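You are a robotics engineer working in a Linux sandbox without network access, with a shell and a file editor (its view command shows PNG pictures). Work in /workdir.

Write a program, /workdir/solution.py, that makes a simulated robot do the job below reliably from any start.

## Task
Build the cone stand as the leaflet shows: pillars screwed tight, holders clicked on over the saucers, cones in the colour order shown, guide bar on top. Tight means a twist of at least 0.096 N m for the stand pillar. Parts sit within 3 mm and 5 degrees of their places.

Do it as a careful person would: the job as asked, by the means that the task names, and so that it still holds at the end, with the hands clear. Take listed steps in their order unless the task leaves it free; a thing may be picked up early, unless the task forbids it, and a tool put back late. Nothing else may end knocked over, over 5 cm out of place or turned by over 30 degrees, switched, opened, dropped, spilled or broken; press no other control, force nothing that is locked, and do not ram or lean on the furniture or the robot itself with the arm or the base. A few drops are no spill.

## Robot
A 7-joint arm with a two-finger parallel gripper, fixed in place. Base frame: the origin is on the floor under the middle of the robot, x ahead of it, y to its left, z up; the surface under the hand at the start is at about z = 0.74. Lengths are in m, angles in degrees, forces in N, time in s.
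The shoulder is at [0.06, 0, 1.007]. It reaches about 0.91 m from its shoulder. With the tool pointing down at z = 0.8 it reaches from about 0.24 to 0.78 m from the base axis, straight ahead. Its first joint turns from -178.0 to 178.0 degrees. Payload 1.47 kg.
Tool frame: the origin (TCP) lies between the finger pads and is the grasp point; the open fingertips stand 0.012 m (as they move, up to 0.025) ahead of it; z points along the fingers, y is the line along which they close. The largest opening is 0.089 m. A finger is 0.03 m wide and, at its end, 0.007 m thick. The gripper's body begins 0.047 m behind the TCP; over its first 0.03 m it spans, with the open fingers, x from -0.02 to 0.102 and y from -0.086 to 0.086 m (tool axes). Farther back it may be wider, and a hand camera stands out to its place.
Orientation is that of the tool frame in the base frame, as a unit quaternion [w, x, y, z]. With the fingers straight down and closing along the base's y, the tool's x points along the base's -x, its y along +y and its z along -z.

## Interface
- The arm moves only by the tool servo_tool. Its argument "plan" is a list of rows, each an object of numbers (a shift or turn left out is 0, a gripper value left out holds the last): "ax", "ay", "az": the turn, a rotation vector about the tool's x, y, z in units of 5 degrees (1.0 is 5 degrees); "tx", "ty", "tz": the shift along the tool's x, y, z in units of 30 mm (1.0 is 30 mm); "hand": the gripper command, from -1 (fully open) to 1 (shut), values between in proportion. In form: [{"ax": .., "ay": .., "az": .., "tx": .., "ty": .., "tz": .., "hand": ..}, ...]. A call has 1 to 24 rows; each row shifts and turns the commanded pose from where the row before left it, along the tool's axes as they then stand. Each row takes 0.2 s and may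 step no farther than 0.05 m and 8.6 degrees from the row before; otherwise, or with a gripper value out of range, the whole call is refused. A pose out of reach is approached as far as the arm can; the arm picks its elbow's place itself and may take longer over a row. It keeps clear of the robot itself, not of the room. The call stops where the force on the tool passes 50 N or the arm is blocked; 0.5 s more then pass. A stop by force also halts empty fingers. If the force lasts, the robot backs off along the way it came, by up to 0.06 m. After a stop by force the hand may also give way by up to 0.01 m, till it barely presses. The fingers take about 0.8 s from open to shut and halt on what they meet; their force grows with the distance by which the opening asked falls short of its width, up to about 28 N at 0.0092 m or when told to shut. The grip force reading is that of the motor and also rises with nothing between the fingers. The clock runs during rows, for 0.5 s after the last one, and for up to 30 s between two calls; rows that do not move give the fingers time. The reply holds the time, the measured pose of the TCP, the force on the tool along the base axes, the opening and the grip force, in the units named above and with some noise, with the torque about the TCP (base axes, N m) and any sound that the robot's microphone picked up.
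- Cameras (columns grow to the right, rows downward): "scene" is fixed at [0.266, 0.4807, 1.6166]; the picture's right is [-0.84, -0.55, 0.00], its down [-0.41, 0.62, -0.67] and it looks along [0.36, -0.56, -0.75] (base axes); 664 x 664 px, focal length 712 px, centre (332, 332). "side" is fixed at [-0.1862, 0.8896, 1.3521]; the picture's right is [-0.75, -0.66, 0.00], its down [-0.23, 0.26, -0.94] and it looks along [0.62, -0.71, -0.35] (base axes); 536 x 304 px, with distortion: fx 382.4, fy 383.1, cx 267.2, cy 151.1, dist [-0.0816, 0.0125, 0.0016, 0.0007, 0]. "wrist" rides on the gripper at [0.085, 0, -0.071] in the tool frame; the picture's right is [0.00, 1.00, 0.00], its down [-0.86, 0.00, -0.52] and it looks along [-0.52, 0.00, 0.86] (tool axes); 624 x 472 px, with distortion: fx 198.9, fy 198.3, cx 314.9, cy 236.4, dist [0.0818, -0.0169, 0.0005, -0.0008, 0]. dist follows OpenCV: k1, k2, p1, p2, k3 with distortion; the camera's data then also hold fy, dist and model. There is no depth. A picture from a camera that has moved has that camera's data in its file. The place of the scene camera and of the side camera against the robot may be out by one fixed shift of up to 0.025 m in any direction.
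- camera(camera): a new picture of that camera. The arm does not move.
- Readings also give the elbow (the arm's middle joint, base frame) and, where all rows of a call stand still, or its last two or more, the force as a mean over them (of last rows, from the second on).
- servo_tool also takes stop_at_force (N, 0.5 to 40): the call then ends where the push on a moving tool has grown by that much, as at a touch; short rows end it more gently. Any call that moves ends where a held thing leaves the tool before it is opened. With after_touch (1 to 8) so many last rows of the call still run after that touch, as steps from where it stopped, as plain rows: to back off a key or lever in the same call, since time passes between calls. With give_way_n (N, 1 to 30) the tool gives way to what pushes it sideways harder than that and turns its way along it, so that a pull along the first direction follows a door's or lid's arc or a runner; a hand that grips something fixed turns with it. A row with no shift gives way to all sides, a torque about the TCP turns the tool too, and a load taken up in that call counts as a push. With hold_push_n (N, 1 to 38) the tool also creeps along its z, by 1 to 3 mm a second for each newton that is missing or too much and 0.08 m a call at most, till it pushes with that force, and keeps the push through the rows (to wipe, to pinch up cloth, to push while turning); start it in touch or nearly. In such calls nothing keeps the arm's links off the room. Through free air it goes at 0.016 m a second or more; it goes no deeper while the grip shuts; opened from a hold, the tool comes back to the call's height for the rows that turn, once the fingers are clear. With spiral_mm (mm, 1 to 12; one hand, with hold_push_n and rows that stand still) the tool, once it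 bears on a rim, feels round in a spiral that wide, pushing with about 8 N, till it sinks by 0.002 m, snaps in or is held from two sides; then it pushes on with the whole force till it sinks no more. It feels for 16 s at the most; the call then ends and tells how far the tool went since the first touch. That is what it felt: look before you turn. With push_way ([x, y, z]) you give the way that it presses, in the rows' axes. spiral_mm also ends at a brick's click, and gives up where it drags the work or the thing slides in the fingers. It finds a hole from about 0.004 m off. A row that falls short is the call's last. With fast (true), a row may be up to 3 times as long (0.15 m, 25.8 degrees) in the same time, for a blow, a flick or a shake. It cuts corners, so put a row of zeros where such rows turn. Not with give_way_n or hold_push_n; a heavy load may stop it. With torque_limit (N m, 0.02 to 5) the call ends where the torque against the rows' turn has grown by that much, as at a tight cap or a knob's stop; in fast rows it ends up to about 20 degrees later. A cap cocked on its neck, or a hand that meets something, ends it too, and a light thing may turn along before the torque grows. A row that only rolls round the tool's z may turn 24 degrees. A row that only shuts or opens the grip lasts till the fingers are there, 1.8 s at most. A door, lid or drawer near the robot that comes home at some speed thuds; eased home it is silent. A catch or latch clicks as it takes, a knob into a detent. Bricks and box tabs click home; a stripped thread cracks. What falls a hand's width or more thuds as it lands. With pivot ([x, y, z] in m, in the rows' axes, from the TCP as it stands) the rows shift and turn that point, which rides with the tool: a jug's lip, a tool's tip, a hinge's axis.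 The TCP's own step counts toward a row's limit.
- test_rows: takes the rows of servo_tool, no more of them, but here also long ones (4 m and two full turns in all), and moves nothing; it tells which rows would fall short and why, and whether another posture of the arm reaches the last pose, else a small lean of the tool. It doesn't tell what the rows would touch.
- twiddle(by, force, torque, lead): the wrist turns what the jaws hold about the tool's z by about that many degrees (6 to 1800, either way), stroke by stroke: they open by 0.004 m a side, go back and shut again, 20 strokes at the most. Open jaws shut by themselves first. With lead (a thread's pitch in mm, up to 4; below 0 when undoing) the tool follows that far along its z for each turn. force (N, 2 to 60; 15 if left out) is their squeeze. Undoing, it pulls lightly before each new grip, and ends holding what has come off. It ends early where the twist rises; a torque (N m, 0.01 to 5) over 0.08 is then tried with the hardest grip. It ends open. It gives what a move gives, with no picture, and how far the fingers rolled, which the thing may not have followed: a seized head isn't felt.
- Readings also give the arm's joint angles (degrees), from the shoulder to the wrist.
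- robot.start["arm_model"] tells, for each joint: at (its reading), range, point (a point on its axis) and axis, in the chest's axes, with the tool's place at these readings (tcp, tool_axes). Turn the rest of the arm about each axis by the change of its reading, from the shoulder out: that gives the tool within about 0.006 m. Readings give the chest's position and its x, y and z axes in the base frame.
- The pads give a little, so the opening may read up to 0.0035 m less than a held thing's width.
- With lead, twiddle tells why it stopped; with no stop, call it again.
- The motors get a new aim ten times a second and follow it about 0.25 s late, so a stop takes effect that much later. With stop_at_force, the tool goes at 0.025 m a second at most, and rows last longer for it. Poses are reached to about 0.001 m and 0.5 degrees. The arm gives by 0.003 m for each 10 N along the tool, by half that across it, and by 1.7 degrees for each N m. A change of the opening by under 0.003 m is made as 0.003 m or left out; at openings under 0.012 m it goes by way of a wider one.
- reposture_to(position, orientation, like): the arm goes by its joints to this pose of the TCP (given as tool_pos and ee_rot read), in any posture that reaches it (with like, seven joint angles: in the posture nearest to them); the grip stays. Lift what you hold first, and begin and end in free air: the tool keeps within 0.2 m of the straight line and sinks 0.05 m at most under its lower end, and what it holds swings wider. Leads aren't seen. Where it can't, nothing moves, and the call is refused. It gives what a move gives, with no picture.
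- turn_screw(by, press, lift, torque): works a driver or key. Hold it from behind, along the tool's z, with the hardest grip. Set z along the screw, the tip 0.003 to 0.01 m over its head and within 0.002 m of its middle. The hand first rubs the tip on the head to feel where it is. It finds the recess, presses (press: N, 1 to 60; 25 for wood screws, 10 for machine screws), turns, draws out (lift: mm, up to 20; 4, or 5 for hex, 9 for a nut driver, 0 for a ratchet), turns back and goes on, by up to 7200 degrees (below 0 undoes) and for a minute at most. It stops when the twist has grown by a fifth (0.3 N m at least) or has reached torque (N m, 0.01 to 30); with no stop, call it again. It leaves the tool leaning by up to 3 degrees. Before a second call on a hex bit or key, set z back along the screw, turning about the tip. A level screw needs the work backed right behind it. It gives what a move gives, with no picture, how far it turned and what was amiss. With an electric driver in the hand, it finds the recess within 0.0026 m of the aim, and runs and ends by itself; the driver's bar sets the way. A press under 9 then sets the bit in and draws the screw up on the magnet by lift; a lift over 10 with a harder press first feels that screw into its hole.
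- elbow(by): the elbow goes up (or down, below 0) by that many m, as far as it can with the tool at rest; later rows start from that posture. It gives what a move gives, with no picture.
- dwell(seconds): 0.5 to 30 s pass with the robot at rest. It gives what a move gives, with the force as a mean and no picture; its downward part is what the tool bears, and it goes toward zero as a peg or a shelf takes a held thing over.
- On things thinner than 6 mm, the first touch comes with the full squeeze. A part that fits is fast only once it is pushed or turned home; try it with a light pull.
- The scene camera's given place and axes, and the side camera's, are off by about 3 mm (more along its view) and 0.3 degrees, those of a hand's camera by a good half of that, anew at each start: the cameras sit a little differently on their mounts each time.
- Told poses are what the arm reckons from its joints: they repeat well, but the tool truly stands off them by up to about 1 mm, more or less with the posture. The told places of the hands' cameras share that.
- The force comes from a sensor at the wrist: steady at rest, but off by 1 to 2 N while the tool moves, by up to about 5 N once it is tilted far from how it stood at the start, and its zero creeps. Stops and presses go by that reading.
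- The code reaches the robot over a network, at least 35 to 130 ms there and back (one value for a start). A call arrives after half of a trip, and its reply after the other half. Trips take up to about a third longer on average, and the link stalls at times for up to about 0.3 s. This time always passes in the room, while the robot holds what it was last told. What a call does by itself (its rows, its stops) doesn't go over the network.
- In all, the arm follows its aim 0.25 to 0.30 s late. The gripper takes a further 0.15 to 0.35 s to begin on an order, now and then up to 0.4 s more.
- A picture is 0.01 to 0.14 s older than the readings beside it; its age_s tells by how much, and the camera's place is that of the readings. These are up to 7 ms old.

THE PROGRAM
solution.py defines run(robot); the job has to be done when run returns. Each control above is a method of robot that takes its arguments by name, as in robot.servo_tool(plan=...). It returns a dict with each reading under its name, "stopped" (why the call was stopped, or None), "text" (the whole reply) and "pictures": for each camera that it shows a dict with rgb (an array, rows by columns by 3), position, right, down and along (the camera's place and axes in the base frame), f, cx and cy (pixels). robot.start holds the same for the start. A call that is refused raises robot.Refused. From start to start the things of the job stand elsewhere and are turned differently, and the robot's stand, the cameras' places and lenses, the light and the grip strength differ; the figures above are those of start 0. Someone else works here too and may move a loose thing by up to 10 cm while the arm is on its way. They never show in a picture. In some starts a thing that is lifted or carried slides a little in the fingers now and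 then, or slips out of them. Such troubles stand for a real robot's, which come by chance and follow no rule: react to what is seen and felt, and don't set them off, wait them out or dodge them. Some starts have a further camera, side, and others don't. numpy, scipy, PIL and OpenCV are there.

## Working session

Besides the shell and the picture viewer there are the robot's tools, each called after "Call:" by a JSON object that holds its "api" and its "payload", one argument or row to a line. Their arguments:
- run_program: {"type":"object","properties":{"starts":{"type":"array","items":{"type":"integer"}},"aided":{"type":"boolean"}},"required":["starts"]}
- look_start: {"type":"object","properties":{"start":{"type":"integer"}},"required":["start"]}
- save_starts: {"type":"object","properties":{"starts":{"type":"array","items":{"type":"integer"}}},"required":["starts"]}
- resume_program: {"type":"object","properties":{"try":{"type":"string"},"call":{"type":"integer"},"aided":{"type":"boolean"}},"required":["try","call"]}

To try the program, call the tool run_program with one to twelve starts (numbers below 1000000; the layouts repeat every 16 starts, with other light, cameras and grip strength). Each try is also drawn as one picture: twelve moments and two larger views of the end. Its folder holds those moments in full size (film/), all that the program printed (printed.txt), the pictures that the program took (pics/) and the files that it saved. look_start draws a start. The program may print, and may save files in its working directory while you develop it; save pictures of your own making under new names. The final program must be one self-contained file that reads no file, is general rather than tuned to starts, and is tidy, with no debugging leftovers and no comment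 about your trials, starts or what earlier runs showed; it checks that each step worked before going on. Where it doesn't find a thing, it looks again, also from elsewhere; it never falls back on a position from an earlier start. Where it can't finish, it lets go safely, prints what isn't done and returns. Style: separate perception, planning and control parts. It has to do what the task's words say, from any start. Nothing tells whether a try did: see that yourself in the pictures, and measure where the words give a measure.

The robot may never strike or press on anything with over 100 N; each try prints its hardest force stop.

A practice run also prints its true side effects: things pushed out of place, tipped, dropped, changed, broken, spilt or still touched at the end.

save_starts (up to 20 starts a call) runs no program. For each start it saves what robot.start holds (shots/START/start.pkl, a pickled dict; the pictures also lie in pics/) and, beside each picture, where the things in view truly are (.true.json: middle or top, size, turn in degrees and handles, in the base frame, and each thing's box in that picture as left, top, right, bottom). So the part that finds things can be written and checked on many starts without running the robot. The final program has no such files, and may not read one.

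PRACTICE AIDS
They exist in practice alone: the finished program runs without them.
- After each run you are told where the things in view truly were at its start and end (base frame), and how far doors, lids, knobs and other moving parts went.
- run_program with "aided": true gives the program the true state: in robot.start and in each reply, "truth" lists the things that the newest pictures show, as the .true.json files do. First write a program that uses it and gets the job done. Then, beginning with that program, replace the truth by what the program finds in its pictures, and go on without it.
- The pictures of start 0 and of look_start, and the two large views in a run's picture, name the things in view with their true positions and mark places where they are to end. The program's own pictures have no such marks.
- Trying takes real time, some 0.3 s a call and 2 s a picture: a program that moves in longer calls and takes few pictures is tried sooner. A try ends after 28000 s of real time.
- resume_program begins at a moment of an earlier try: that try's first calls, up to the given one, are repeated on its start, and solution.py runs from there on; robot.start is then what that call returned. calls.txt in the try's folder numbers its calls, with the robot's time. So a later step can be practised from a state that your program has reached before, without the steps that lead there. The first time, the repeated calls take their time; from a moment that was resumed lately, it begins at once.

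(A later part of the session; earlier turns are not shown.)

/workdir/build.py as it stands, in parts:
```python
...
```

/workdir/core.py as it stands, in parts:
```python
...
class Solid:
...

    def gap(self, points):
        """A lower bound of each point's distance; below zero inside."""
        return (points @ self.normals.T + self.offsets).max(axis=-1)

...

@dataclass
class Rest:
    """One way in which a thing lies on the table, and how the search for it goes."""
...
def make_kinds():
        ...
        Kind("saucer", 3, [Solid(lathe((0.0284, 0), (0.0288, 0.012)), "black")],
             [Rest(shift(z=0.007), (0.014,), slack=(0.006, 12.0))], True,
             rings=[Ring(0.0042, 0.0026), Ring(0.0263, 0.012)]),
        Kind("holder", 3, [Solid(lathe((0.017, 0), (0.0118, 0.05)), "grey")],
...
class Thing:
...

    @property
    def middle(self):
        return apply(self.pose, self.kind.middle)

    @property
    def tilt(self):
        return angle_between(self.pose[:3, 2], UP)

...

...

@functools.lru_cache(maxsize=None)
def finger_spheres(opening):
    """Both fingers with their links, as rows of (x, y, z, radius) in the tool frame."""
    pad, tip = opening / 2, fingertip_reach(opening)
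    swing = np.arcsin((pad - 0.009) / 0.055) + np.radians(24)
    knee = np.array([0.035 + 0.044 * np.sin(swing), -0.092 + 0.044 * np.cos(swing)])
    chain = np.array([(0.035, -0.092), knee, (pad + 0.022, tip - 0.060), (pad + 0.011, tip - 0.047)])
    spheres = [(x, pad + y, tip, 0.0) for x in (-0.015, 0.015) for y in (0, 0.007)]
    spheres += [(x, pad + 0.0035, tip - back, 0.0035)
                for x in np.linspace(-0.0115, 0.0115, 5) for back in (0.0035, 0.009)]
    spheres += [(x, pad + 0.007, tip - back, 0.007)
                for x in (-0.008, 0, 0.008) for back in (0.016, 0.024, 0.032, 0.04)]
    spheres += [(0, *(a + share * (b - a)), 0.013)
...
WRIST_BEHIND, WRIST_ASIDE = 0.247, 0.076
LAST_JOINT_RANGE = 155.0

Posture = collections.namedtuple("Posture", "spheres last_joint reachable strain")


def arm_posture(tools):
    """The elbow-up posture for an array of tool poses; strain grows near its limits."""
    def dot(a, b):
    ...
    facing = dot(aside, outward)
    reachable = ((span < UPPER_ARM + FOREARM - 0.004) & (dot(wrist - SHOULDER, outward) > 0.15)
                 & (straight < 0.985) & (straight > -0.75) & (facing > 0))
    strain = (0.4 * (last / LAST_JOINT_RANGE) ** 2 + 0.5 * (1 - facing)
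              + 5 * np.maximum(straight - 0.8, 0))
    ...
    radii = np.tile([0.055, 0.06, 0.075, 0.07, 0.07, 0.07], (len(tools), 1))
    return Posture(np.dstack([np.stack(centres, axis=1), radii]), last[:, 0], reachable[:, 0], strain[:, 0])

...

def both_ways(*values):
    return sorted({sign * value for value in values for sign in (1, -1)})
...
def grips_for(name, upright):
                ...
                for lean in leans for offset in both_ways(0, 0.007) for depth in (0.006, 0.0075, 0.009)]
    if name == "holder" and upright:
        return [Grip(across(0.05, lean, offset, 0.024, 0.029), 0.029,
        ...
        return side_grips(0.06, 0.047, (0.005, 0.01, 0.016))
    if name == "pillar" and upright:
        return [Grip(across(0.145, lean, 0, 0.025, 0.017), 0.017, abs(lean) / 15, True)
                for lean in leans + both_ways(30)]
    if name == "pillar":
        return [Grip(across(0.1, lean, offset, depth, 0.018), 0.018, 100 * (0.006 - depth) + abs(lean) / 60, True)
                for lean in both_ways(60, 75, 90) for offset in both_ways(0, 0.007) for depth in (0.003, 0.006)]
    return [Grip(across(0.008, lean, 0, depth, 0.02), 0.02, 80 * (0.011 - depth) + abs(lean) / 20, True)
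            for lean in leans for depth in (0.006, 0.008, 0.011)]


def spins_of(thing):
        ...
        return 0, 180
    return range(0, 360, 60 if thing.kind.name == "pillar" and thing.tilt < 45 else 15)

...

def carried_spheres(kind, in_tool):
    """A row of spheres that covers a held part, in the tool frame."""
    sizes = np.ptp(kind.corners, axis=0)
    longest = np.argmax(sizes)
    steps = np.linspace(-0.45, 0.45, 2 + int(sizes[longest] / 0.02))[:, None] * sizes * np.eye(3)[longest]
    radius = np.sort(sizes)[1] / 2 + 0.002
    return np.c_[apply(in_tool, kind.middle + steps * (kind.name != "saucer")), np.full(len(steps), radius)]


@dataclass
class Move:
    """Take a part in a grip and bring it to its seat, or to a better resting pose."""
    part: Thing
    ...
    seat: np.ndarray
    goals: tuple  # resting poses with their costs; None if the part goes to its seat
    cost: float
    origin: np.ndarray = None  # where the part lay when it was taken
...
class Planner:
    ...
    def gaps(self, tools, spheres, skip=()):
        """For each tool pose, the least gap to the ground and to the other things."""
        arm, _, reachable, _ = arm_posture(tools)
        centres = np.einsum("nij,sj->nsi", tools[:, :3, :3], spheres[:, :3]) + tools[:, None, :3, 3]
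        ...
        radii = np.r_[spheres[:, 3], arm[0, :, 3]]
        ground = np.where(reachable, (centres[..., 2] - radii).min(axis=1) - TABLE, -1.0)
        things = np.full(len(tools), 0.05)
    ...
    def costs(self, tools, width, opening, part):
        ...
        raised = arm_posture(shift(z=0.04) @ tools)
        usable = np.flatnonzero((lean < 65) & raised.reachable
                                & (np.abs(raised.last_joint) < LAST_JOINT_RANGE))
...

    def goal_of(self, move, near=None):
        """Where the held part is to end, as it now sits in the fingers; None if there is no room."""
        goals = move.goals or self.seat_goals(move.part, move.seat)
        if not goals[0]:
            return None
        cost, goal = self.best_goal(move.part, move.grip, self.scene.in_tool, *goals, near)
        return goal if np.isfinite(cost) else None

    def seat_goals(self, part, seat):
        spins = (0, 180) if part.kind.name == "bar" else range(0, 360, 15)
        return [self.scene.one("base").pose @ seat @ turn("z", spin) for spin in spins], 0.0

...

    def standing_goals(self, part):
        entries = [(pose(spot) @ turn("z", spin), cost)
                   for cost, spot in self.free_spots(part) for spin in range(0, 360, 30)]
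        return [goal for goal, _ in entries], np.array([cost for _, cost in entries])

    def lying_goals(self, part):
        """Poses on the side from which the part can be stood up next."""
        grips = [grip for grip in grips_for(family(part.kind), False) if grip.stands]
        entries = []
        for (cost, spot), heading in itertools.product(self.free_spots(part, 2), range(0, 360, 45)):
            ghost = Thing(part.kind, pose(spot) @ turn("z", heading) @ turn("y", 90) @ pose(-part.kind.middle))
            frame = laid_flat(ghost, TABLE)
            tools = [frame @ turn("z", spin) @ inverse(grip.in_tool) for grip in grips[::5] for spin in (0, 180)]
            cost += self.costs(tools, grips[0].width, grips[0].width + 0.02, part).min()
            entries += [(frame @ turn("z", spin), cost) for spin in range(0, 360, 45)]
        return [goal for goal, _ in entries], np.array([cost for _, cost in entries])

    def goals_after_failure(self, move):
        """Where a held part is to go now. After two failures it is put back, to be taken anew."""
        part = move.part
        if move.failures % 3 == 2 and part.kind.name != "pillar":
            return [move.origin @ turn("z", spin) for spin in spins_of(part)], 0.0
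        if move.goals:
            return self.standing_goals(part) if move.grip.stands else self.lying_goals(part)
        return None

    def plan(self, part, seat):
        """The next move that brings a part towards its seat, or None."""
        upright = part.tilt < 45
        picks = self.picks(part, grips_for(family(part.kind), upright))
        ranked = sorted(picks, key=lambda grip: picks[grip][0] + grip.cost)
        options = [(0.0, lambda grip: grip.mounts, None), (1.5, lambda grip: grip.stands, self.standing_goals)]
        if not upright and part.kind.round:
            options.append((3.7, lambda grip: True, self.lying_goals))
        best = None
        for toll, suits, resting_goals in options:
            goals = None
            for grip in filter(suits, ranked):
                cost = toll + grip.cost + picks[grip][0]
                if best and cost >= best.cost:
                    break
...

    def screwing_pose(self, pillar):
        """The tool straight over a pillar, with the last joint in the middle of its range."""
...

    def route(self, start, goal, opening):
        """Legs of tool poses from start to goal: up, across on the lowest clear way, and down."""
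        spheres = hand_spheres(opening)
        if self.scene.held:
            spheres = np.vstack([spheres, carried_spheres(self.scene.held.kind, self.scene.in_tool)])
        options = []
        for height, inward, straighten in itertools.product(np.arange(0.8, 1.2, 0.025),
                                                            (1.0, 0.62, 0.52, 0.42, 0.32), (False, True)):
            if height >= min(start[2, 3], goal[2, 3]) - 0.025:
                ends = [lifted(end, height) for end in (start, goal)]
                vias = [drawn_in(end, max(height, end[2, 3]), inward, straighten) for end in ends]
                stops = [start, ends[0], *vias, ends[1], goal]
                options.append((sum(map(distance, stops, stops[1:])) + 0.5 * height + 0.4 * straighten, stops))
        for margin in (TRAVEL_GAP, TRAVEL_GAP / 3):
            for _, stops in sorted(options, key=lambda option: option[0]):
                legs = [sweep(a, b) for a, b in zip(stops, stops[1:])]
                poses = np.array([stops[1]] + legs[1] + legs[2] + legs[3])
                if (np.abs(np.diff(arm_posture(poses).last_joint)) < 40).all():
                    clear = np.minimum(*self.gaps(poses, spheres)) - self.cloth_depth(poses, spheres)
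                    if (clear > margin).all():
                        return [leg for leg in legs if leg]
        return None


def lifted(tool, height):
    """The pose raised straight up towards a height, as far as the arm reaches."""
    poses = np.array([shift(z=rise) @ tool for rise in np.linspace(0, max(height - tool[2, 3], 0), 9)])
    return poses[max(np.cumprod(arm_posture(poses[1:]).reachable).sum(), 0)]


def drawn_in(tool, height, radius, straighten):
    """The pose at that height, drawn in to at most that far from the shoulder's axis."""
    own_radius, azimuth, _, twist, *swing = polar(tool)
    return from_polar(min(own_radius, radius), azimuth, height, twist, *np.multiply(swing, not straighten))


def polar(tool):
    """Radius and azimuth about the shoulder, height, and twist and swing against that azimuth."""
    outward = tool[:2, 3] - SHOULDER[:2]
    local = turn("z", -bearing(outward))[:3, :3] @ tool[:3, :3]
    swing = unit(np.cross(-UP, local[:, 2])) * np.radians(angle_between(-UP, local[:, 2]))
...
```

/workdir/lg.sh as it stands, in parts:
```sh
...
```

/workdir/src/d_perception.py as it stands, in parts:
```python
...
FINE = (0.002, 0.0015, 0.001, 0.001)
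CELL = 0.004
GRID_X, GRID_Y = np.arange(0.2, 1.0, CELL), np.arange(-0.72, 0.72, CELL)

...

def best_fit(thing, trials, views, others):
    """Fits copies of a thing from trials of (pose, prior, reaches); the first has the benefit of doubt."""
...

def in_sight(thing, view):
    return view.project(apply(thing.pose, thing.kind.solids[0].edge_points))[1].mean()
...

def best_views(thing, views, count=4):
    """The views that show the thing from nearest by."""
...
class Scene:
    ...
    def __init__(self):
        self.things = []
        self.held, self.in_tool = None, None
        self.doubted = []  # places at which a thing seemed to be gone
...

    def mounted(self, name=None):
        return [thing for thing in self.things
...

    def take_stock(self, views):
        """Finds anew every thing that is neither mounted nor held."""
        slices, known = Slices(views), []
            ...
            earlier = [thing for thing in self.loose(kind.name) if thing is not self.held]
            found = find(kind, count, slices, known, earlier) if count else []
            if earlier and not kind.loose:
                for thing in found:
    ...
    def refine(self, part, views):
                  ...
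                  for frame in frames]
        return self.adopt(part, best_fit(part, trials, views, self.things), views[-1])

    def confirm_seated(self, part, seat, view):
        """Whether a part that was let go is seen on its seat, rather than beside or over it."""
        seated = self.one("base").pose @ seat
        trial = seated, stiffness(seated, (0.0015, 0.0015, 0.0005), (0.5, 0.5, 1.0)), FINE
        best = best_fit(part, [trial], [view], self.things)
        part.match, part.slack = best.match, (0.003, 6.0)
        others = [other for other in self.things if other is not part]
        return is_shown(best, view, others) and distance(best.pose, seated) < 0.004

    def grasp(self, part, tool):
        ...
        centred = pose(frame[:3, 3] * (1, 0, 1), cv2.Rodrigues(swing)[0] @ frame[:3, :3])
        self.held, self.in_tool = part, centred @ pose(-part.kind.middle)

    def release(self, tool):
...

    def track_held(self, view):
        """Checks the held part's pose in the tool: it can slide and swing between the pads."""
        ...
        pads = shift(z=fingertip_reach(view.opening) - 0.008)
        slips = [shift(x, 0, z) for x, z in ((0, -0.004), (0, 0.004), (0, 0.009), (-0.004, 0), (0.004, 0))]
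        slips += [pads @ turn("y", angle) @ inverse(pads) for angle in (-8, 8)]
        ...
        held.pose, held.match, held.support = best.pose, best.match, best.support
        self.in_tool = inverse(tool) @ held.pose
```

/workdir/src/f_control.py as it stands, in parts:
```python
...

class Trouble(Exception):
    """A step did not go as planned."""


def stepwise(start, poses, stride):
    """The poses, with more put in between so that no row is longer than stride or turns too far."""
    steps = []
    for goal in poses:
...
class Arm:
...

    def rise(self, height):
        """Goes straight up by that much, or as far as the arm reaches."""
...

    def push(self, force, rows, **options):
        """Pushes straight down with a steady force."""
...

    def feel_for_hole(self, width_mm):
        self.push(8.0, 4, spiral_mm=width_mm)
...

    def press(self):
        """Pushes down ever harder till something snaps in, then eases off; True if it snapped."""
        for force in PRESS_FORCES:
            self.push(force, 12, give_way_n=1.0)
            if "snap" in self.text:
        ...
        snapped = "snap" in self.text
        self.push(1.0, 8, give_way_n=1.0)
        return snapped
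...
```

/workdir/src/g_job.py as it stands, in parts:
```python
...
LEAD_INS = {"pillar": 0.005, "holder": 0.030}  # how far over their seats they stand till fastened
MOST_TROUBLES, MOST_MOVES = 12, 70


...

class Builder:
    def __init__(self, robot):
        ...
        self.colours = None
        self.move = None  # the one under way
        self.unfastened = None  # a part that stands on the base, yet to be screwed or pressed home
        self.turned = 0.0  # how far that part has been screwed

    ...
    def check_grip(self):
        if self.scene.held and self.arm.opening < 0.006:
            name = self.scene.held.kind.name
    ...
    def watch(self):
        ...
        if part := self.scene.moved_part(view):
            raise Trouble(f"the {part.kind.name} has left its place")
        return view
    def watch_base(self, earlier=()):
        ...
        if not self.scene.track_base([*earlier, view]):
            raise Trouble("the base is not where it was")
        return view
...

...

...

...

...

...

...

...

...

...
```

```bash
cd /workdir; W=200 ./lg.sh runs/024_start5 | awk '$1>=425 && $1<=478' | grep -v "track base" | cut -c1-170; W=200 ./lg.sh runs/024_start11 | grep -B6 -A3 TROUBLE | cut -c1-170
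```

```text
 426 998.6 v113 held s0.37 red cone m0.46 err [ 0.1 -0.5 -0.1] tilt 0/0 <- [ 0.1 -0.4 -0.1] tilt 0/0
 428 1000.0 v114 held s0.37 red cone m0.47 err [ 0.3 -0.3 0.1] tilt 0/0 <- [ 0.4 -0.3 0.1] tilt 0/0
 429 1005.3 guard4.0 [0.6299, -0.0428, 0.8438] F [-0.8, 0.1, 0.5] w 0.0454 J2 25 J3 -11 J7 48 TOUCH
 429 1005.3 lowered, left 3.8 mm, xy off [ 0.2 -0.6]
 432 1008.5 v115 seated red cone m0.56 err [-0.2 0.1 0. ] tilt 0/0
 432 1008.5 PICK yellow cone [0.617 0.25 0.799] mount cost 0.8 lean 13 w 0.045
 436 1016.4 v116 refine yellow cone m0.27 err [0.2 0.2 0.2] tilt 0/0
 438 1018.3 v117 refine yellow cone m0.31 err [-0.1 0.3 0.2] tilt 0/0
 439 1022.1 guard4.0 [0.6209, 0.2518, 0.8305] F [-0.5, 0.1, 0.2] w 0.0648 J2 48 J3 7 J7 3 
 439 1022.1 lowered, left -1.5 mm, xy off [ 0.4 -0.1]
 442 1025.6 v118 held s0.27 yellow cone m0.31 err [1.1 0.2 0.6] tilt 0/0 <- [1.2 0.3 0.5] tilt 0/0
 445 1034.3 v119 held s0.26 yellow cone m0.25 err [ 0.8 -0.4 0.4] tilt 0/0 <- [ 0.8 -0.5 0.4] tilt 0/0
 449 1037.5 v120 held s0.26 yellow cone m0.27 err [ 0.2 -0.8 0.7] tilt 0/0 <- [ 0.2 -0.8 0.7] tilt 0/0
 451 1043.5 guard4.0 [0.4826, -0.0316, 0.8459] F [-0.3, -0.6, -0.1] w 0.0443 J2 8 J3 -9 J7 35 TOUCH
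 451 1043.5 lowered, left 7.9 mm, xy off [-0.9 0.4]
 452 1060.7 servo_tool {hold_push_n: 8.0, spiral_mm: 2} [0.4822, -0.0333, 0.8458] F [1.4, 0.2, 5.9] w 0.0443 J2 8 J3 -9 J7 35 the tool went since the first touch: [-0.001
 453 1062.2 servo_tool {hold_push_n: 1.0} [0.4819, -0.0333, 0.8459] F [2.9, -0.9, -0.2] w 0.0443 J2 8 J3 -9 J7 34 
 454 1063.3 guard4.0 [0.4818, -0.0333, 0.846] F [2.4, 0.0, -0.6] w 0.0443 J2 8 J3 -9 J7 34 TOUCH
 454 1063.3 lowered, left 8.0 mm, xy off [-0.1 0. ]
 455 1080.5 servo_tool {hold_push_n: 8.0, spiral_mm: 2} [0.4818, -0.0331, 0.8458] F [3.9, -0.8, 6.7] w 0.0443 J2 8 J3 -9 J7 35 the tool went since the first touch: [-0.00
 456 1082.0 servo_tool {hold_push_n: 1.0} [0.4813, -0.0328, 0.8461] F [6.8, -1.5, 0.3] w 0.0443 J2 7 J3 -8 J7 35 
 457 1083.1 guard4.0 [0.4815, -0.0329, 0.8461] F [0.6, -0.5, 0.3] w 0.0443 J2 7 J3 -8 J7 34 TOUCH
 457 1083.1 lowered, left 8.1 mm, xy off [ 0.2 -0.1]
 460 1086.4 v121 seated yellow cone m0.36 err [ 0.6 -1.1 4.3] tilt 1/0
 460 1086.4 PICK bar [ 0.618 -0.455 0.762] mount cost 0.1 lean 1 w 0.020
 463 1094.4 v122 refine bar m0.24 err [ 0.6 -0.1 0.3] tilt 1/0 yaw 0.0
 465 1095.5 v123 refine bar m0.23 err [ 0.7 -0.1 0. ] tilt 1/0 yaw 0.0
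 469 1102.0 guard4.0 [0.6174, -0.4555, 0.7783] F [-0.6, -0.4, 0.1] w 0.0403 J2 71 J3 -8 J7 -41 
 469 1102.0 lowered, left -0.7 mm, xy off [-0.3 -0.6]
 472 1104.3 v124 held s0.35 bar m0.35 err [ 0.2 0. -0.4] tilt 1/0 yaw -0.1 <- [ 0.3 0. -0.5] tilt 1/0 yaw -0.1
 472 1104.3 TROUBLE there is no clear way for the hand
 473 1108.6 TROUBLE there is no clear way for the hand
 474 1112.2 TROUBLE there is no clear way for the hand
 475 1115.8 TROUBLE there is no clear way for the hand
 476 1119.4 TROUBLE there is no clear way for the hand
 477 1123.1 TROUBLE there is no clear way for the hand
 478 1126.7 TROUBLE there is no clear way for the hand
 156 506.6 v45 held s0.21 holder m0.23 err [-0.9 0.3 1.5] tilt 0/1 <- [-0.8 0.3 1.5] tilt 0/1
 157 508.8 guard3.0 [0.3438, -0.3032, 0.776] F [0.4, 1.5, 1.2] w 0.032 J2 57 J3 -64 J7 121 TOUCH
 157 508.8 lowered, left 9.7 mm, xy off [-0.2 -0.1]
 159 511.8 PICK holder [ 0.336 -0.317 0.765] mount cost 0.6 lean 7 w 0.029
 162 522.8 reposture_to {} [0.4039, -0.2414, 1.0602] F [-0.3, 0.0, -0.4] w 0.0496 J2 -12 J3 -1 J7 0 
 165 526.0 v46 refine holder m0.24 err [-1. 0. -0.] tilt 0/0
 167 527.7 TROUBLE the holder has left its place
 180 549.1 STOCK missing [] lea0.24 pil0.48 con0.47 bas0.61 sau0.38 sau0.36 sau0.45 pil0.40 pil0.44 bar0.43 hol0.37 hol0.32 hol0.33 red0.54 tea0.49 yel0.46
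 180 549.1 PICK holder [ 0.397 -0.291 0.765] mount cost 0.6 lean 7 w 0.029
 183 561.0 v54 refine holder m0.26 err [-1.6 -0.8 -0. ] tilt 0/0
```

```bash
cd /workdir; cat > e32.py <<'E'
from dv import *
ims=[]
for f in ['runs/024_start5','runs/024_start6','runs/024_start8','runs/024_start9']:
    c=pickle.load(open(sorted(glob.glob(f+'/c0*.pkl'))[0],'rb'))
    b=c['bare']; im=np.dstack([b*120+0*b,b*160,b*120+(c['cloth']>0)*255]).astype(np.uint8)
    xs=GRID_X[b.mean(1)>0.2]; ys=GRID_Y[b.mean(0)>0.2]; print(f,xs.min(),xs.max(),ys.min(),ys.max())
    for k,P,sl,se,h in c['things']:
        p=apply(P,KINDS[k].corners); uv=np.int32(np.c_[(p[:,1]-GRID_Y[0])/CELL,(p[:,0]-GRID_X[0])/CELL]); cv2.polylines(im,[cv2.convexHull(uv)],True,(255,255,0),1)
    ims.append(cv2.resize(im[::-1,::-1],None,fx=1.4,fy=1.4))
save('a',grid(ims,2))
E
python e32.py; python - <<'E'
import json
print([ (t['name'],t.get('size')) for t in json.load(open('/workdir/shots/0/pics/000_side.true.json'))['things']][:30])
E
```

```text
runs/024_start5 0.2 0.9760000000000006 -0.72 0.5880000000000012
runs/024_start6 0.2 0.9760000000000006 -0.6199999999999999 0.7160000000000013
runs/024_start8 0.2 0.9760000000000006 -0.72 0.6400000000000012
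runs/024_start9 0.2 0.9760000000000006 -0.72 0.6400000000000012
[('cone stand base', [0.3, 0.11, 0.068]), ('cone saucer', [0.058, 0.058, 0.012]), ('overlocker cone', [0.055, 0.055, 0.1]), ('cone saucer', [0.058, 0.058, 0.012]), ('overlocker cone', [0.055, 0.055, 0.1]), ('cone saucer', [0.058, 0.058, 0.012]), ('overlocker cone', [0.055, 0.055, 0.1]), ('thread guide bar', [0.28, 0.02, 0.008]), ('stand pillar', [0.017, 0.02, 0.18]), ('stand pillar', [0.017, 0.02, 0.18]), ('cone holder', [0.035, 0.035, 0.05]), ('cone holder', [0.035, 0.035, 0.05]), ('cone holder', [0.035, 0.035, 0.05]), ('pillar parts board', [0.21, 0.3, 0.018])]
```

View /workdir/v/a.png

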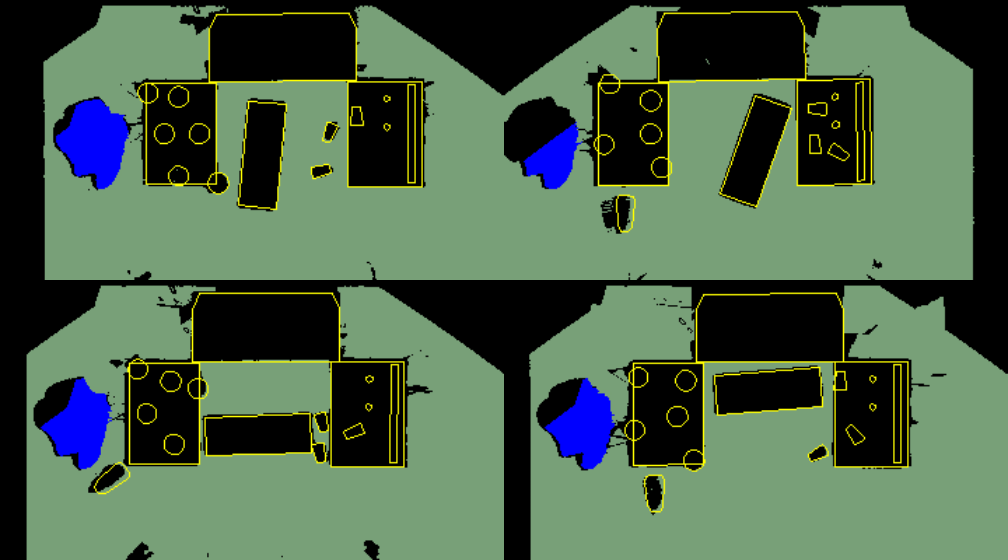

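```bash
cd /workdir; cp -r src src_ctx3; cat > p1.py <<'E'
import re
def sub(f,a,b):
    t=open('src/'+f).read(); assert t.count(a)==1,(f,a,t.count(a)); open('src/'+f,'w').write(t.replace(a,b))
def between(f,a,b,new):
    t=open('src/'+f).read(); i=t.index(a); j=t.index(b,i) if b else len(t); open('src/'+f,'w').write(t[:i]+new+t[j:])
E
cat > p2.py <<'E'
from p1 import *
f='c_robot.py'
sub(f,'''LAST_JOINT_RANGE = 155.0

Posture = collections.namedtuple("Posture", "spheres last_joint reachable strain")''','''LAST_JOINT_RANGE = 155.0
LEAST_SPARE, PLANNED_SPARE = 0.001, 0.006  # of the arm's reach: on the way, and at a pose to work in

Posture = collections.namedtuple("Posture", "spheres last_joint spare strain")''')
between(f,'    reachable = ((span','    strain =','''    spare = np.min([UPPER_ARM + FOREARM - span, dot(wrist - SHOULDER, outward) - 0.145,
                    0.991 - straight, (straight + 0.78) / 5, (facing + 0.03) / 5], axis=0)
''')
sub(f,'last[:, 0], reachable[:, 0], strain[:, 0])','last[:, 0], spare[:, 0], strain[:, 0])')
sub(f,'''an array of tool poses; strain grows near its limits."""''','''an array of tool poses, with the reach that it has to spare."""''')

f='b_kit.py'
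sub(f,'''slack=(0.006, 12.0))], True,
             rings=[Ring(0.0042, 0.0026), Ring(0.0263, 0.012)]),''','''slack=(0.006, 12.0))], True, (0.0, 180.0),
             [Ring(0.0042, 0.0026), Ring(0.0263, 0.012)]),''')
sub(f,'''    def gap(self, points):
        local''','''    @property
    def attitude(self):
        return "upright" if self.tilt < 45 else "lying" if self.tilt < 135 else "upturned"

    def gap(self, points):
        local''')

f='e_planning.py'
sub(f,'''def both_ways(*values):''','''def by_corner(height, lean, bite, width):
    """Like across, for a leaning hand: the lower corner of the pads passes that point by bite."""
    corner = 0.015 * np.sign(np.sin(np.radians(2 * lean)))
    return (shift(corner, 0, fingertip_reach(width)) @ turn("y", 180 + lean)
            @ shift(bite * np.sign(lean), 0, -height))


def both_ways(*values):''')
between(f,'@functools.lru_cache(maxsize=None)\ndef grips_for','    if name == "holder" and upright','''@functools.lru_cache(maxsize=None)
def grips_for(name, attitude):
    leans, upright = both_ways(0, 7, 13, 20), attitude == "upright"
    if name == "saucer" and not upright:
        return [Grip(across(height, 180 + lean, 0.013 * np.sign(lean), 0.002, 0.058), 0.058,
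                     150 * (0.007 - height) + abs(abs(lean) - 50) / 100)
                for lean in both_ways(0, 38, 42, 50, 56, 62) for height in (0.004, 0.0055, 0.007)]
    if name == "saucer":
        return [Grip(across(0.012, lean, offset, depth, 0.058), 0.058,
                     150 * (0.009 - depth) + 30 * abs(offset) + abs(lean) / 40, True, True)
                for lean in leans for offset in both_ways(0, 0.007) for depth in (0.006, 0.0075, 0.009)]
''')
between(f,'    if name == "pillar" and upright','    return [Grip(across(0.008','''    if name == "pillar" and upright:
        return [Grip(across(0.145, lean, 0, 0.025, 0.017), 0.017, abs(lean) / 15, True, True)
                for lean in leans + both_ways(30)]
    if name == "pillar":
        return [Grip(by_corner(height, lean, bite, 0.018), 0.018,
                     150 * (0.007 - bite) + 5 * abs(height - 0.105), abs(lean) < 55, abs(lean) < 65)
                for lean in both_ways(42, 50, 60, 75, 89) for height in (0.065, 0.085, 0.105, 0.125)
                for bite in (0.004, 0.007)]
''')
sub(f,'thing.kind.name == "pillar" and thing.tilt < 45 else 15','thing.kind.name == "pillar" and thing.attitude == "upright" else 15')
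between(f,'def carried_spheres','@dataclass\nclass Move','''def carried_spheres(kind, in_tool):
    """Spheres that cover a held part, in the tool frame."""
    sizes = np.ptp(kind.corners, axis=0)
    longest = np.argmax(sizes)
    steps = np.outer(np.linspace(-0.45, 0.45, 2 + int(sizes[longest] / 0.02)), sizes * np.eye(3)[longest])
    radius = np.sort(sizes)[1] / 2 + 0.002
    if kind.name == "saucer":
        steps, radius = lathe((0.008, 0), (0.022, 0), sides=12), 0.0105
    return np.c_[apply(in_tool, kind.middle + steps), np.full(len(steps), radius)]


''')
sub(f,'arm, _, reachable, _ = arm_posture(tools)','arm, _, spare, _ = arm_posture(tools)')
sub(f,'np.where(reachable, (centres','np.where(spare > LEAST_SPARE, (centres')
sub(f,'(lean < 65) & raised.reachable','(lean < 66) & (raised.spare > PLANNED_SPARE)')
between(f,'    def goal_of','    def seat_goals','''    def goal_of(self, move, near=None):
        """Where the held part is to end, as it now sits in the fingers; None if there is no room."""
        goals, extras = move.goals or self.seat_goals(move.part, move.seat)
        for drop in (0.0, 0.003, 0.007) if goals else ():  # it may be let go a little early
            cost, goal = self.best_goal(move.part, move.grip, self.scene.in_tool, shift(z=drop) @ goals,
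                                        extras, near)
            if np.isfinite(cost):
                return shift(z=-drop) @ goal
        return None

''')
between(f,'    def standing_goals','    def screwing_pose','''    def standing_goals(self, part):
        entries = [(pose(spot) @ turn("z", spin), cost)
                   for cost, spot in self.free_spots(part) for spin in range(0, 360, 30)]
        return [goal for goal, _ in entries], np.array([cost for _, cost in entries])

    def tipped_goals(self, part):
        """Poses on its edge from which a flat part falls onto its foot when it is let go."""
        entries = [(on_table(part.kind, spot, heading, tilt) @ turn("z", spin), cost + tilt / 40)
                   for cost, spot in self.free_spots(part, 2) for heading in range(0, 360, 30)
                   for tilt in (68, 72, 76) for spin in (0, 180)]
        return [goal for goal, _ in entries], np.array([cost for _, cost in entries])

    def flat_goals(self, part):
        """Poses on the free table, with the same side up as now."""
        tilt = min(part.kind.level_tilts, key=lambda tilt: abs(tilt - part.tilt))
        entries = [(on_table(part.kind, spot, heading, tilt) @ turn("z", spin), cost)
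                   for cost, spot in self.free_spots(part) for heading in range(0, 360, 30)
                   for spin in (0, 180)]
        return [goal for goal, _ in entries], np.array([cost for _, cost in entries])

    def lying_goals(self, part):
        """Poses on the side from which the part can be stood up next."""
        grips = [grip for grip in grips_for(family(part.kind), "lying") if grip.stands]
        entries = []
        for (cost, spot), heading in itertools.product(self.free_spots(part, 2), range(0, 360, 45)):
            frame = on_table(part.kind, spot, heading, part.kind.level_tilts[1])
            tools = [frame @ turn("z", spin) @ inverse(grip.in_tool)
                     for grip in grips[::5] for spin in (0, 180)]
            cost += self.costs(tools, grips[0].width, grips[0].width + 0.02, part).min()
            entries += [(frame @ turn("z", spin), cost) for spin in range(0, 360, 45)]
        return [goal for goal, _ in entries], np.array([cost for _, cost in entries])

    def ways_on(self, part):
        """What may be done with a part next, as (toll, which grips suit, its resting goals)."""
        ways = [(0.0, lambda grip: grip.mounts, None),
                (1.5, lambda grip: grip.stands, self.standing_goals)]
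        if part.kind.name == "saucer" and part.attitude != "upright":
            ways = [(1.5, lambda grip: True, self.tipped_goals), (7.0, lambda grip: True, self.flat_goals)]
        elif part.attitude != "upright" and part.kind.name != "bar":
            ways.append((3.7, lambda grip: True, self.lying_goals))
        return ways

    def goals_after_failure(self, move):
        """Where a held part is to go now. After two failures it is put down, to be taken anew."""
        part = move.part
        if move.failures % 3 != 2:
            return move.resting_goals and move.resting_goals(part)
        if part.kind.name == "pillar" and move.grip.stands:
            return self.standing_goals(part)
        return [move.origin @ turn("z", spin) for spin in (0, 180)], 0.0

    def plan(self, part, seat):
        """The next move that brings a part towards its seat, or None."""
        picks = self.picks(part, grips_for(family(part.kind), part.attitude))
        ranked = sorted(picks, key=lambda grip: picks[grip][0] + grip.cost)
        best = None
        for toll, suits, resting_goals in self.ways_on(part):
            goals = None
            for grip in filter(suits, ranked):
                cost = toll + grip.cost + picks[grip][0]
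                if best and cost >= best.cost:
                    break
                goals = goals or (resting_goals(part) if resting_goals else self.seat_goals(part, seat))
                if not goals[0]:
                    break
                cost += self.best_goal(part, grip, grip.in_tool, *goals)[0]
                if cost < (best.cost if best else np.inf):
                    best = Move(part, grip, *picks[grip][1:], seat, resting_goals,
                                resting_goals and goals, cost)
        return best

''')
sub(f,'''    goals: tuple  # resting poses with their costs; None if the part goes to its seat
''','''    resting_goals: callable  # gives resting poses with their costs; None if the part goes to its seat
    goals: tuple  # what it gave
''')
between(f,'    def route','def drawn_in','''    def route(self, start, goal, opening):
        """Legs of tool poses from start to goal: up, across on the lowest clear way, and down."""
        spheres, held = hand_spheres(opening), self.scene.held
        if held:
            spheres = np.vstack([spheres, carried_spheres(held.kind, self.scene.in_tool)])
        options = []
        for height in np.arange(min(start[2, 3], goal[2, 3]), 1.2, 0.02):
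            ends = [lifted(end, height) for end in (start, goal)]
            for inward, straighten in itertools.product((1.0, 0.62, 0.52, 0.42, 0.32), (False, True)):
                vias = [drawn_in(end, max(height, end[2, 3]), inward, straighten) for end in ends]
                stops = [start, ends[0], *vias, ends[1], goal]
                cost = sum(map(distance, stops, stops[1:])) + 0.4 * straighten + 0.5 * height
                if held:  # it is carried low, and not along the table's edge
                    cost += 2.5 * height + 3 * max(0.36 - min(via[0, 3] for via in vias), 0)
                options.append((cost, stops))
        tight = []
        for cost, stops in sorted(options, key=lambda option: option[0]):
            legs = [sweep(a, b) for a, b in zip(stops, stops[1:])]
            poses = np.array([stops[1]] + legs[1] + legs[2] + legs[3])
            if (np.abs(np.diff(arm_posture(poses).last_joint)) < 40).all():
                clear = np.minimum(*self.gaps(poses, spheres)) - self.cloth_depth(poses, spheres)
                if clear.min() > TRAVEL_GAP:
                    return [leg for leg in legs if leg]
                stuck = [clear[k] for k, end in ((0, start), (-1, goal))
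                         if distance(poses[k], lifted(end, 1.2)) < 0.005]
                if clear[1:].min(initial=1.0) > max(min([0.005] + stuck) - 0.002, -0.02):
                    tight.append((cost + 20 * (TRAVEL_GAP - clear[1:]).clip(0).sum(), legs))
        return [leg for leg in min(tight, key=lambda option: option[0])[1] if leg] if tight else None


def lifted(tool, height):
    """The pose raised straight up towards a height, as far as the arm reaches."""
    rise = max(height - tool[2, 3], 0)
    poses = np.tile(tool, (2 + int(rise / 0.005), 1, 1))
    poses[:, 2, 3] += np.linspace(0, rise, len(poses))
    spare = arm_posture(poses).spare
    return poses[np.cumprod(spare[1:] > min(spare[0], PLANNED_SPARE)).sum()]


''')
sub(f,'''def carried_spheres''','''def on_table(kind, spot, heading, tilt):
    """The pose in which a part touches the table under its middle at that spot."""
    frame = pose(spot) @ turn("z", heading) @ turn("y", tilt) @ pose(-kind.middle)
    return shift(z=TABLE - apply(frame, kind.corners)[:, 2].min()) @ frame


def carried_spheres''')
E
python p2.py && python build.py && cat e29.py && python - <<'E'
from core import *
for lean in (50,-50,89,-89):
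    f=by_corner(0.1,lean,0.007,0.018); c=[apply(inverse(f),(x,0,fingertip_reach(.018))).round(4) for x in (-.015,.015)]
    print(lean,c,apply(inverse(f),(0,0,-.1)).round(3))
for lean in (50,-50):
    f=across(.0055,180+lean,0.013*np.sign(lean),.002,.058); c=[apply(inverse(f),(x,0,fingertip_reach(.058))).round(4) for x in (-.015,.015)]
    print(lean,c,apply(inverse(f),(0,0,-.1)).round(3))
E
```

```text
from dv import *
r,s,n=map(int,sys.argv[1:4]); v,sc,d=vload(r,n,s); pl=Planner(sc); T=v.tool
if len(sys.argv)>4: sc.held=None
print('tool',T[:3,3].round(3),'polar',polar(T).round(2),'lifted',lifted(T,1.1)[2,3],'reach',arm_posture(T[None]).reachable)
sp=hand_spheres(v.opening)
if sc.held: sp=np.vstack([sp,carried_spheres(sc.held.kind,sc.in_tool)])
for dz in (0,.02,.04,.06,.1): P=(shift(z=dz)@T)[None]; print(dz,np.round(pl.gaps(P,sp),3).ravel(),pl.cloth_depth(P,sp))
print(pl.route(T,survey_pose(*SURVEY[0]),v.opening) is not None)
50 [array([0.0123, 0.    , 0.123 ]), array([-0.007,  0.   ,  0.1  ])] [-0.093  0.     0.192]
-50 [array([0.007, 0.   , 0.1  ]), array([-0.0123,  0.    ,  0.123 ])] [0.093 0.    0.192]
89 [array([-0.0065,  0.    ,  0.13  ]), array([-0.007,  0.   ,  0.1  ])] [-0.132  0.     0.117]
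-89 [array([0.007, 0.   , 0.1  ]), array([0.0065, 0.    , 0.13  ])] [0.132 0.    0.117]
50 [array([-0.0195,  0.    , -0.0147]), array([-0.0002,  0.    ,  0.0083])] [ 0.083  0.    -0.081]
-50 [array([0.0002, 0.    , 0.0083]), array([ 0.0195,  0.    , -0.0147])] [-0.083  0.    -0.081]
```

```bash
cd /workdir; cat > p2.py <<'E'
from p1 import *
f='e_planning.py'
sub(f,'corner = 0.015 * np.sign','corner = -0.015 * np.sign')
sub(f,'@ shift(bite * np.sign(lean), 0, -height))','@ shift(-bite * np.sign(lean), 0, -height))')
sub(f,'"""Like across, for a leaning hand: the lower corner of the pads passes that point by bite."""','"""Like across, for a lying part: the lower corner of the pads passes its axis by bite."""')

f='f_control.py'
sub(f,'''class Trouble(Exception):
    """A step did not go as planned."""
''','''class Trouble(Exception):
    """A step did not go as planned."""


class Moved(Trouble):
    """A thing is no longer where it was seen."""
''')
between(f,'    def feel_for_hole','    def press','')
sub(f,'''    def rise(self''','''    def peck(self, goal):
        """Comes down towards a pose afresh from a little higher; returns the height still left."""
        self.rise(0.007)
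        self.align(shift(z=self.tool[2, 3] - goal[2, 3]) @ goal)
        return self.lower(goal)

    def rise(self''')
between(f,'    def push(self','    def press','''    def push(self, force, rows):
        """Pushes straight down with a steady force, giving way to the sides."""
        down = [float(value) for value in -self.tool[2, :3]]
        self.servo([{}] * rows, hold_push_n=force, push_way=down, give_way_n=1.0)

''')
sub(f,'self.push(force, 12, give_way_n=1.0)','self.push(force, 12)')
sub(f,'self.push(1.0, 8, give_way_n=1.0)','self.push(1.0, 8)')

f='d_perception.py'
sub(f,'''def best_views(thing''','''def wall_contrast(saucer, view):
    """How unevenly a saucer's upper side is shaded from its middle outwards: its hollow shows a wall."""
    top = 0.0 if saucer.attitude == "upturned" else 0.012
    rings = np.array([lathe((radius, top), sides=24) for radius in np.arange(0.015, 0.0261, 0.001)])
    pixels, seen = view.project(apply(saucer.pose, rings))
    shades = np.log(sample(view.contrast[..., 2], pixels) + 4)
    spans = np.ptp(shades, axis=0)[seen.all(axis=0)]
    return np.percentile(spans, 70) if len(spans) > 6 else None


def best_views(thing''')
sub(f,'''    def take_stock(self, views):
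        """Finds anew every thing that is neither mounted nor held."""''','''    def take_stock(self, views, hints=()):
        """Finds anew every thing that is neither mounted nor held; hints are places to try too."""''')
sub(f,'''            found = find(kind, count, slices, known, earlier) if count else []
''','''            likely = earlier + [hint for hint in hints if hint.kind is kind]
            found = find(kind, count, slices, known, likely) if count else []
            if held and kind.loose:  # what it hides is taken to be still there
                found = (found + [thing for thing in earlier if not clashes(thing, found)])[:count]
''')
sub(f,'''        return self.adopt(part, best_fit(part, trials, views, self.things), views[-1])
''','''        return self.adopt(part, best_fit(part, trials, views, self.things), views[-1])

    @staticmethod
    def tell_side(saucer, view):
        """Turns a saucer's pose over if a close view shows its other side; True if it did."""
        contrast = wall_contrast(saucer, view)
        if contrast is None or (contrast > HOLLOW_CONTRAST) != (saucer.attitude == "upturned"):
            return False
        saucer.pose = saucer.pose @ shift(z=0.012) @ turn("x", 180)
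        return True
''')
sub(f,'CELL = 0.004\n','HOLLOW_CONTRAST = 0.2\nCELL = 0.004\n')
sub(f,'''    def track_held(self''','''    def note_sag(self, tool, sag):
        """The held part has been felt to hang that much lower than was thought."""
        self.in_tool = inverse(tool) @ shift(z=-sag) @ tool @ self.in_tool

    def track_held(self''')
between(f,'        slips = [shift(x, 0, z)','        self.in_tool = inverse(tool) @ held.pose','''        slips = [shift(x=-0.004), shift(x=0.004)] + [shift(z=z) for z in (0.004, 0.009, 0.016, 0.024)]
        slips += [pads @ turn("y", angle) @ inverse(pads) for angle in (-8, 8)]
        frame = tool @ self.in_tool
        firm = stiffness(frame, (0.0003, 0.0003, 0.0003), (0.2, 0.3, 0.2), tool)
        slack = stiffness(frame, (0.003, 0.0003, 0.004), (0.5, 6.0, 0.5), tool)
        trials = [(frame, firm, FINE[2:]), (frame, slack, COARSE), (frame, slack, FINE)]
        trials += [(tool @ slip @ self.in_tool, slack, FINE) for slip in slips]
        least_depth = apply(self.as_grasped, held.kind.middle)[2] - 0.0015  # it cannot slide upwards
        best = best_fit(held, trials, [view], self.things,
                        lambda copy: apply(inverse(tool), copy.middle)[2] > least_depth)
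        held.pose, held.match, held.support = best.pose, best.match, best.support
''')
sub(f,'''        self.held, self.in_tool = part, centred @ pose(-part.kind.middle)
''','''        self.held = part
        self.in_tool = self.as_grasped = centred @ pose(-part.kind.middle)
''')
sub(f,'self.held, self.in_tool = None, None','self.held = self.in_tool = self.as_grasped = None')
between(f,'def best_fit','def in_sight','''def best_fit(thing, trials, views, others, is_possible=lambda copy: True):
    """Fits copies of a thing from trials of (pose, prior, reaches); the first is favoured."""
    others = [other for other in others if other is not thing]
    copies = [Thing(thing.kind, frame, slack=thing.slack) for frame, _, _ in trials]
    for copy, (_, prior, reaches) in zip(copies, trials):
        fit({copy: prior}, views, others, reaches)
    return max(copies, key=lambda copy: copy.support * (1.2 if copy is copies[0] else is_possible(copy)))


''')

f='g_job.py'
sub(f,'''MOST_TROUBLES, MOST_MOVES = 12, 70
''','''PECKS = lathe((0, 0), sides=1) + lathe((0.0016, 0), (0.0032, 0), sides=6) + [
    apply(turn("z", 30), offset) for offset in lathe((0.0028, 0), sides=6)]  # round a pin, to find it
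MOST_TROUBLES, MOST_MOVES = 20, 90
''')
sub(f,'''        self.move = None  # the one under way
''','''        self.move = None  # the one under way
        self.stale = False  # whether the table has to be looked over again
''')
sub(f,'raise Trouble(f"the {part.kind.name} has left its place")','raise Moved(f"the {part.kind.name} has left its place")')
sub(f,'raise Trouble("the base is not where it was")','raise Moved("the base is not where it was")')
between(f,'    def pick(self','        arm.align(shift(z=arm.tool[2, 3] - tool[2, 3]) @ tool)\n        self.planner.setbacks','''    def close_in(self, move):
        """Brings the open hand over a part, looking at it twice; returns the pose to grasp it in."""
        part, arm = move.part, self.arm
        self.untwist()
        arm.open_to(move.opening)
        views, tool = [], move.pick
        for height in (0.11, 0.04):
            hover = lifted(tool, tool[2, 3] + height)
            if views:
                arm.move([hover], 0.015)
            else:
                self.travel(hover)
            views.append(self.watch())
            if not self.scene.refine(part, views):
                raise Moved(f"the {part.kind.name} is not where it was")
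            part.pose = spun_like(part, move.pick @ move.grip.in_tool)
            tool = part.pose @ inverse(move.grip.in_tool)
        return tool, views[-1]

    def pick(self, move, seats):
        """Takes a part, unless a close look shows it upturned, or already on one of the seats."""
        part, arm = move.part, self.arm
        tool, view = self.close_in(move)
        if part.kind.name == "saucer" and self.scene.tell_side(part, view):
            return
        for name, seat in seats:
            seated = self.scene.one("base").pose @ seat
            if name == part.kind.name and name not in LEAD_INS and is_at(part, seated):
                part.seat = seat
                return
''')
between(f,'    def bring_over','    def mount','''    def bring_over(self, move, height):
        """Carries the held part to just over that height above its goal; returns the goal."""
        arm, views = self.arm, []
        for stage in range(3):
            goal = self.planner.goal_of(move, arm.tool if stage else None)
            if goal is None:
                raise Trouble(f"there is no room to put the {move.part.kind.name} down as it is held")
            tool = goal @ inverse(self.scene.in_tool)
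            hover = lifted(tool, tool[2, 3] + height + (0.008 if stage else 0.035))
            if stage == 0 or angle_between(hover[:3, 0], arm.tool[:3, 0]) > 12:
                self.travel(hover)
            elif stage == 1 and (left := arm.lower(hover)) > 0.002:
                self.scene.note_sag(arm.tool, left + 0.008)
                arm.rise(0.008)
            else:
                arm.align(hover)
            if stage < 2:
                views.append(self.watch() if move.goals else self.watch_base(views))
        return goal

    def set_down(self, move):
        part, goal = move.part, self.bring_over(move, 0.0)
        if self.arm.lower(shift(z=-0.008) @ goal @ inverse(self.scene.in_tool), 3.0) > 0.016:
            raise Moved(f"the {part.kind.name} met something on its way down")
        self.release(0.018)
        part.pose, part.slack = goal, FLAT
        self.arm.rise(0.06)
        self.stale = move.failures > 0 or min(abs(part.tilt - tilt) for tilt in part.kind.level_tilts) > 3

    def thread_on(self, tool, entry):
        """Lowers the held part along its pin, whose tip meets it that far over the tool's goal."""
        goal = shift(z=-0.003) @ tool
        left = self.arm.lower(goal)
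        for offset in PECKS if left > 0.008 else ():
            self.check_grip()
            left = self.arm.peck(goal @ pose(offset))
            if left < 0.008 or (left < entry / 2 and np.linalg.norm(offset) > 0):
                break
        return left < max(entry / 2, 0.008)

    def find_stud(self, tool):
        """Pecks about with the held pillar till it sinks deeper than where it met the stud's top."""
        goal = shift(z=-0.003) @ tool
        top = self.arm.peck(goal @ shift(y=0.004))
        for offset in PECKS:
            self.check_grip()
            left = self.arm.peck(pose(goal[:3, :3] @ offset * (1, 1, 0)) @ goal)
            if left < 0.001:
                return False
            if left < top - 0.003:
                return True
            top = max(top, left)
        return False

''')
sub(f,'''        goal, tool = self.bring_over(move, entry)
        if self.thread_on(tool, lead_in) > min(0.008, (entry - lead_in) / 2):
''','''        goal = self.bring_over(move, entry)
        tool = goal @ inverse(self.scene.in_tool)
        if not (self.find_stud(tool) if name == "pillar" else self.thread_on(tool, entry, lead_in)):
''')
between(f,'    def recover','    def give_up','''    def recover(self, trouble):
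        """Gets the hand clear; looks the table over again, unless a held part only needs a new try."""
        arm, scene, move = self.arm, self.scene, self.move
        arm.follow([lifted(arm.tool, arm.tool[2, 3] + 0.05)], 0.012)
        if scene.held and arm.opening < 0.004:
            scene.release(arm.tool)
        self.untwist()
        if self.stale or isinstance(trouble, Moved) or not scene.held:
            self.look_over()
        if scene.held:
            move.failures += 1
            move.goals = self.planner.goals_after_failure(move)

    def look_over(self):
        """Finds the loose things anew; a part that fell may also have landed on its pin."""
        self.stale, base = True, self.scene.one("base")
        hints = [Thing(KINDS[name], base.pose @ seat @ shift(z=LEAD_INS.get(name, 0.0)))
                 for name, seat in self.open_steps()[0]]
        views = self.survey()
        self.scene.take_stock(views, hints)
        if self.scene.missing() and not self.scene.held:
            self.scene.take_stock(views + self.survey() + self.base_views(), hints)
        self.stale = False

''')
sub(f,'''    def explore(self):''','''    def base_views(self):
        views = []
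        for heading in (-90, 0, 90):
            place = shift(*self.scene.one("base").middle[:2], 1.0)
            self.travel(place @ pointing(heading, 10) @ shift(-0.02))
            views.append(self.look())
        return views

    def explore(self):''')
between(f,'                for heading in (-90, 0, 90):\n                    self.travel(shift(*base','                scene.calibrate','                views += self.base_views()\n')
sub(f,'self.arm.opening < 0.006:','self.arm.opening < 0.004:')
sub(f,'self.planner.lying_goals(self.scene.held)','self.planner.flat_goals(self.scene.held)')
sub(f,'key=lambda move: move.cost))','key=lambda move: move.cost), seats)')
between(f,'        troubles, upset = 0, False','        raise Trouble("it takes too many','''        troubles, trouble = 0, None
        for _ in range(MOST_MOVES):
            if not self.open_steps():
                self.arm.follow([lifted(self.arm.tool, self.arm.tool[2, 3] + 0.08)], 0.02)
                return
            try:
                if trouble:
                    self.recover(trouble)
                elif self.stale:
                    self.look_over()
                else:
                    self.advance(self.open_steps()[0])
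                trouble = None
            except Trouble as new_trouble:
                troubles, trouble = troubles + 1, new_trouble
                if troubles > MOST_TROUBLES:
                    raise
''')
sub(f,'''class Builder:''','''def is_at(part, place):
    return distance(part.pose, place) < 0.003 and part.tilt < 6


class Builder:''')
E
python p2.py; sed -n '/def thread_on/,/def mount/p' src/g_job.py | head -5
```

```text
    def thread_on(self, tool, entry):
        """Lowers the held part along its pin, whose tip meets it that far over the tool's goal."""
        goal = shift(z=-0.003) @ tool
        left = self.arm.lower(goal)
        for offset in PECKS if left > 0.008 else ():
```

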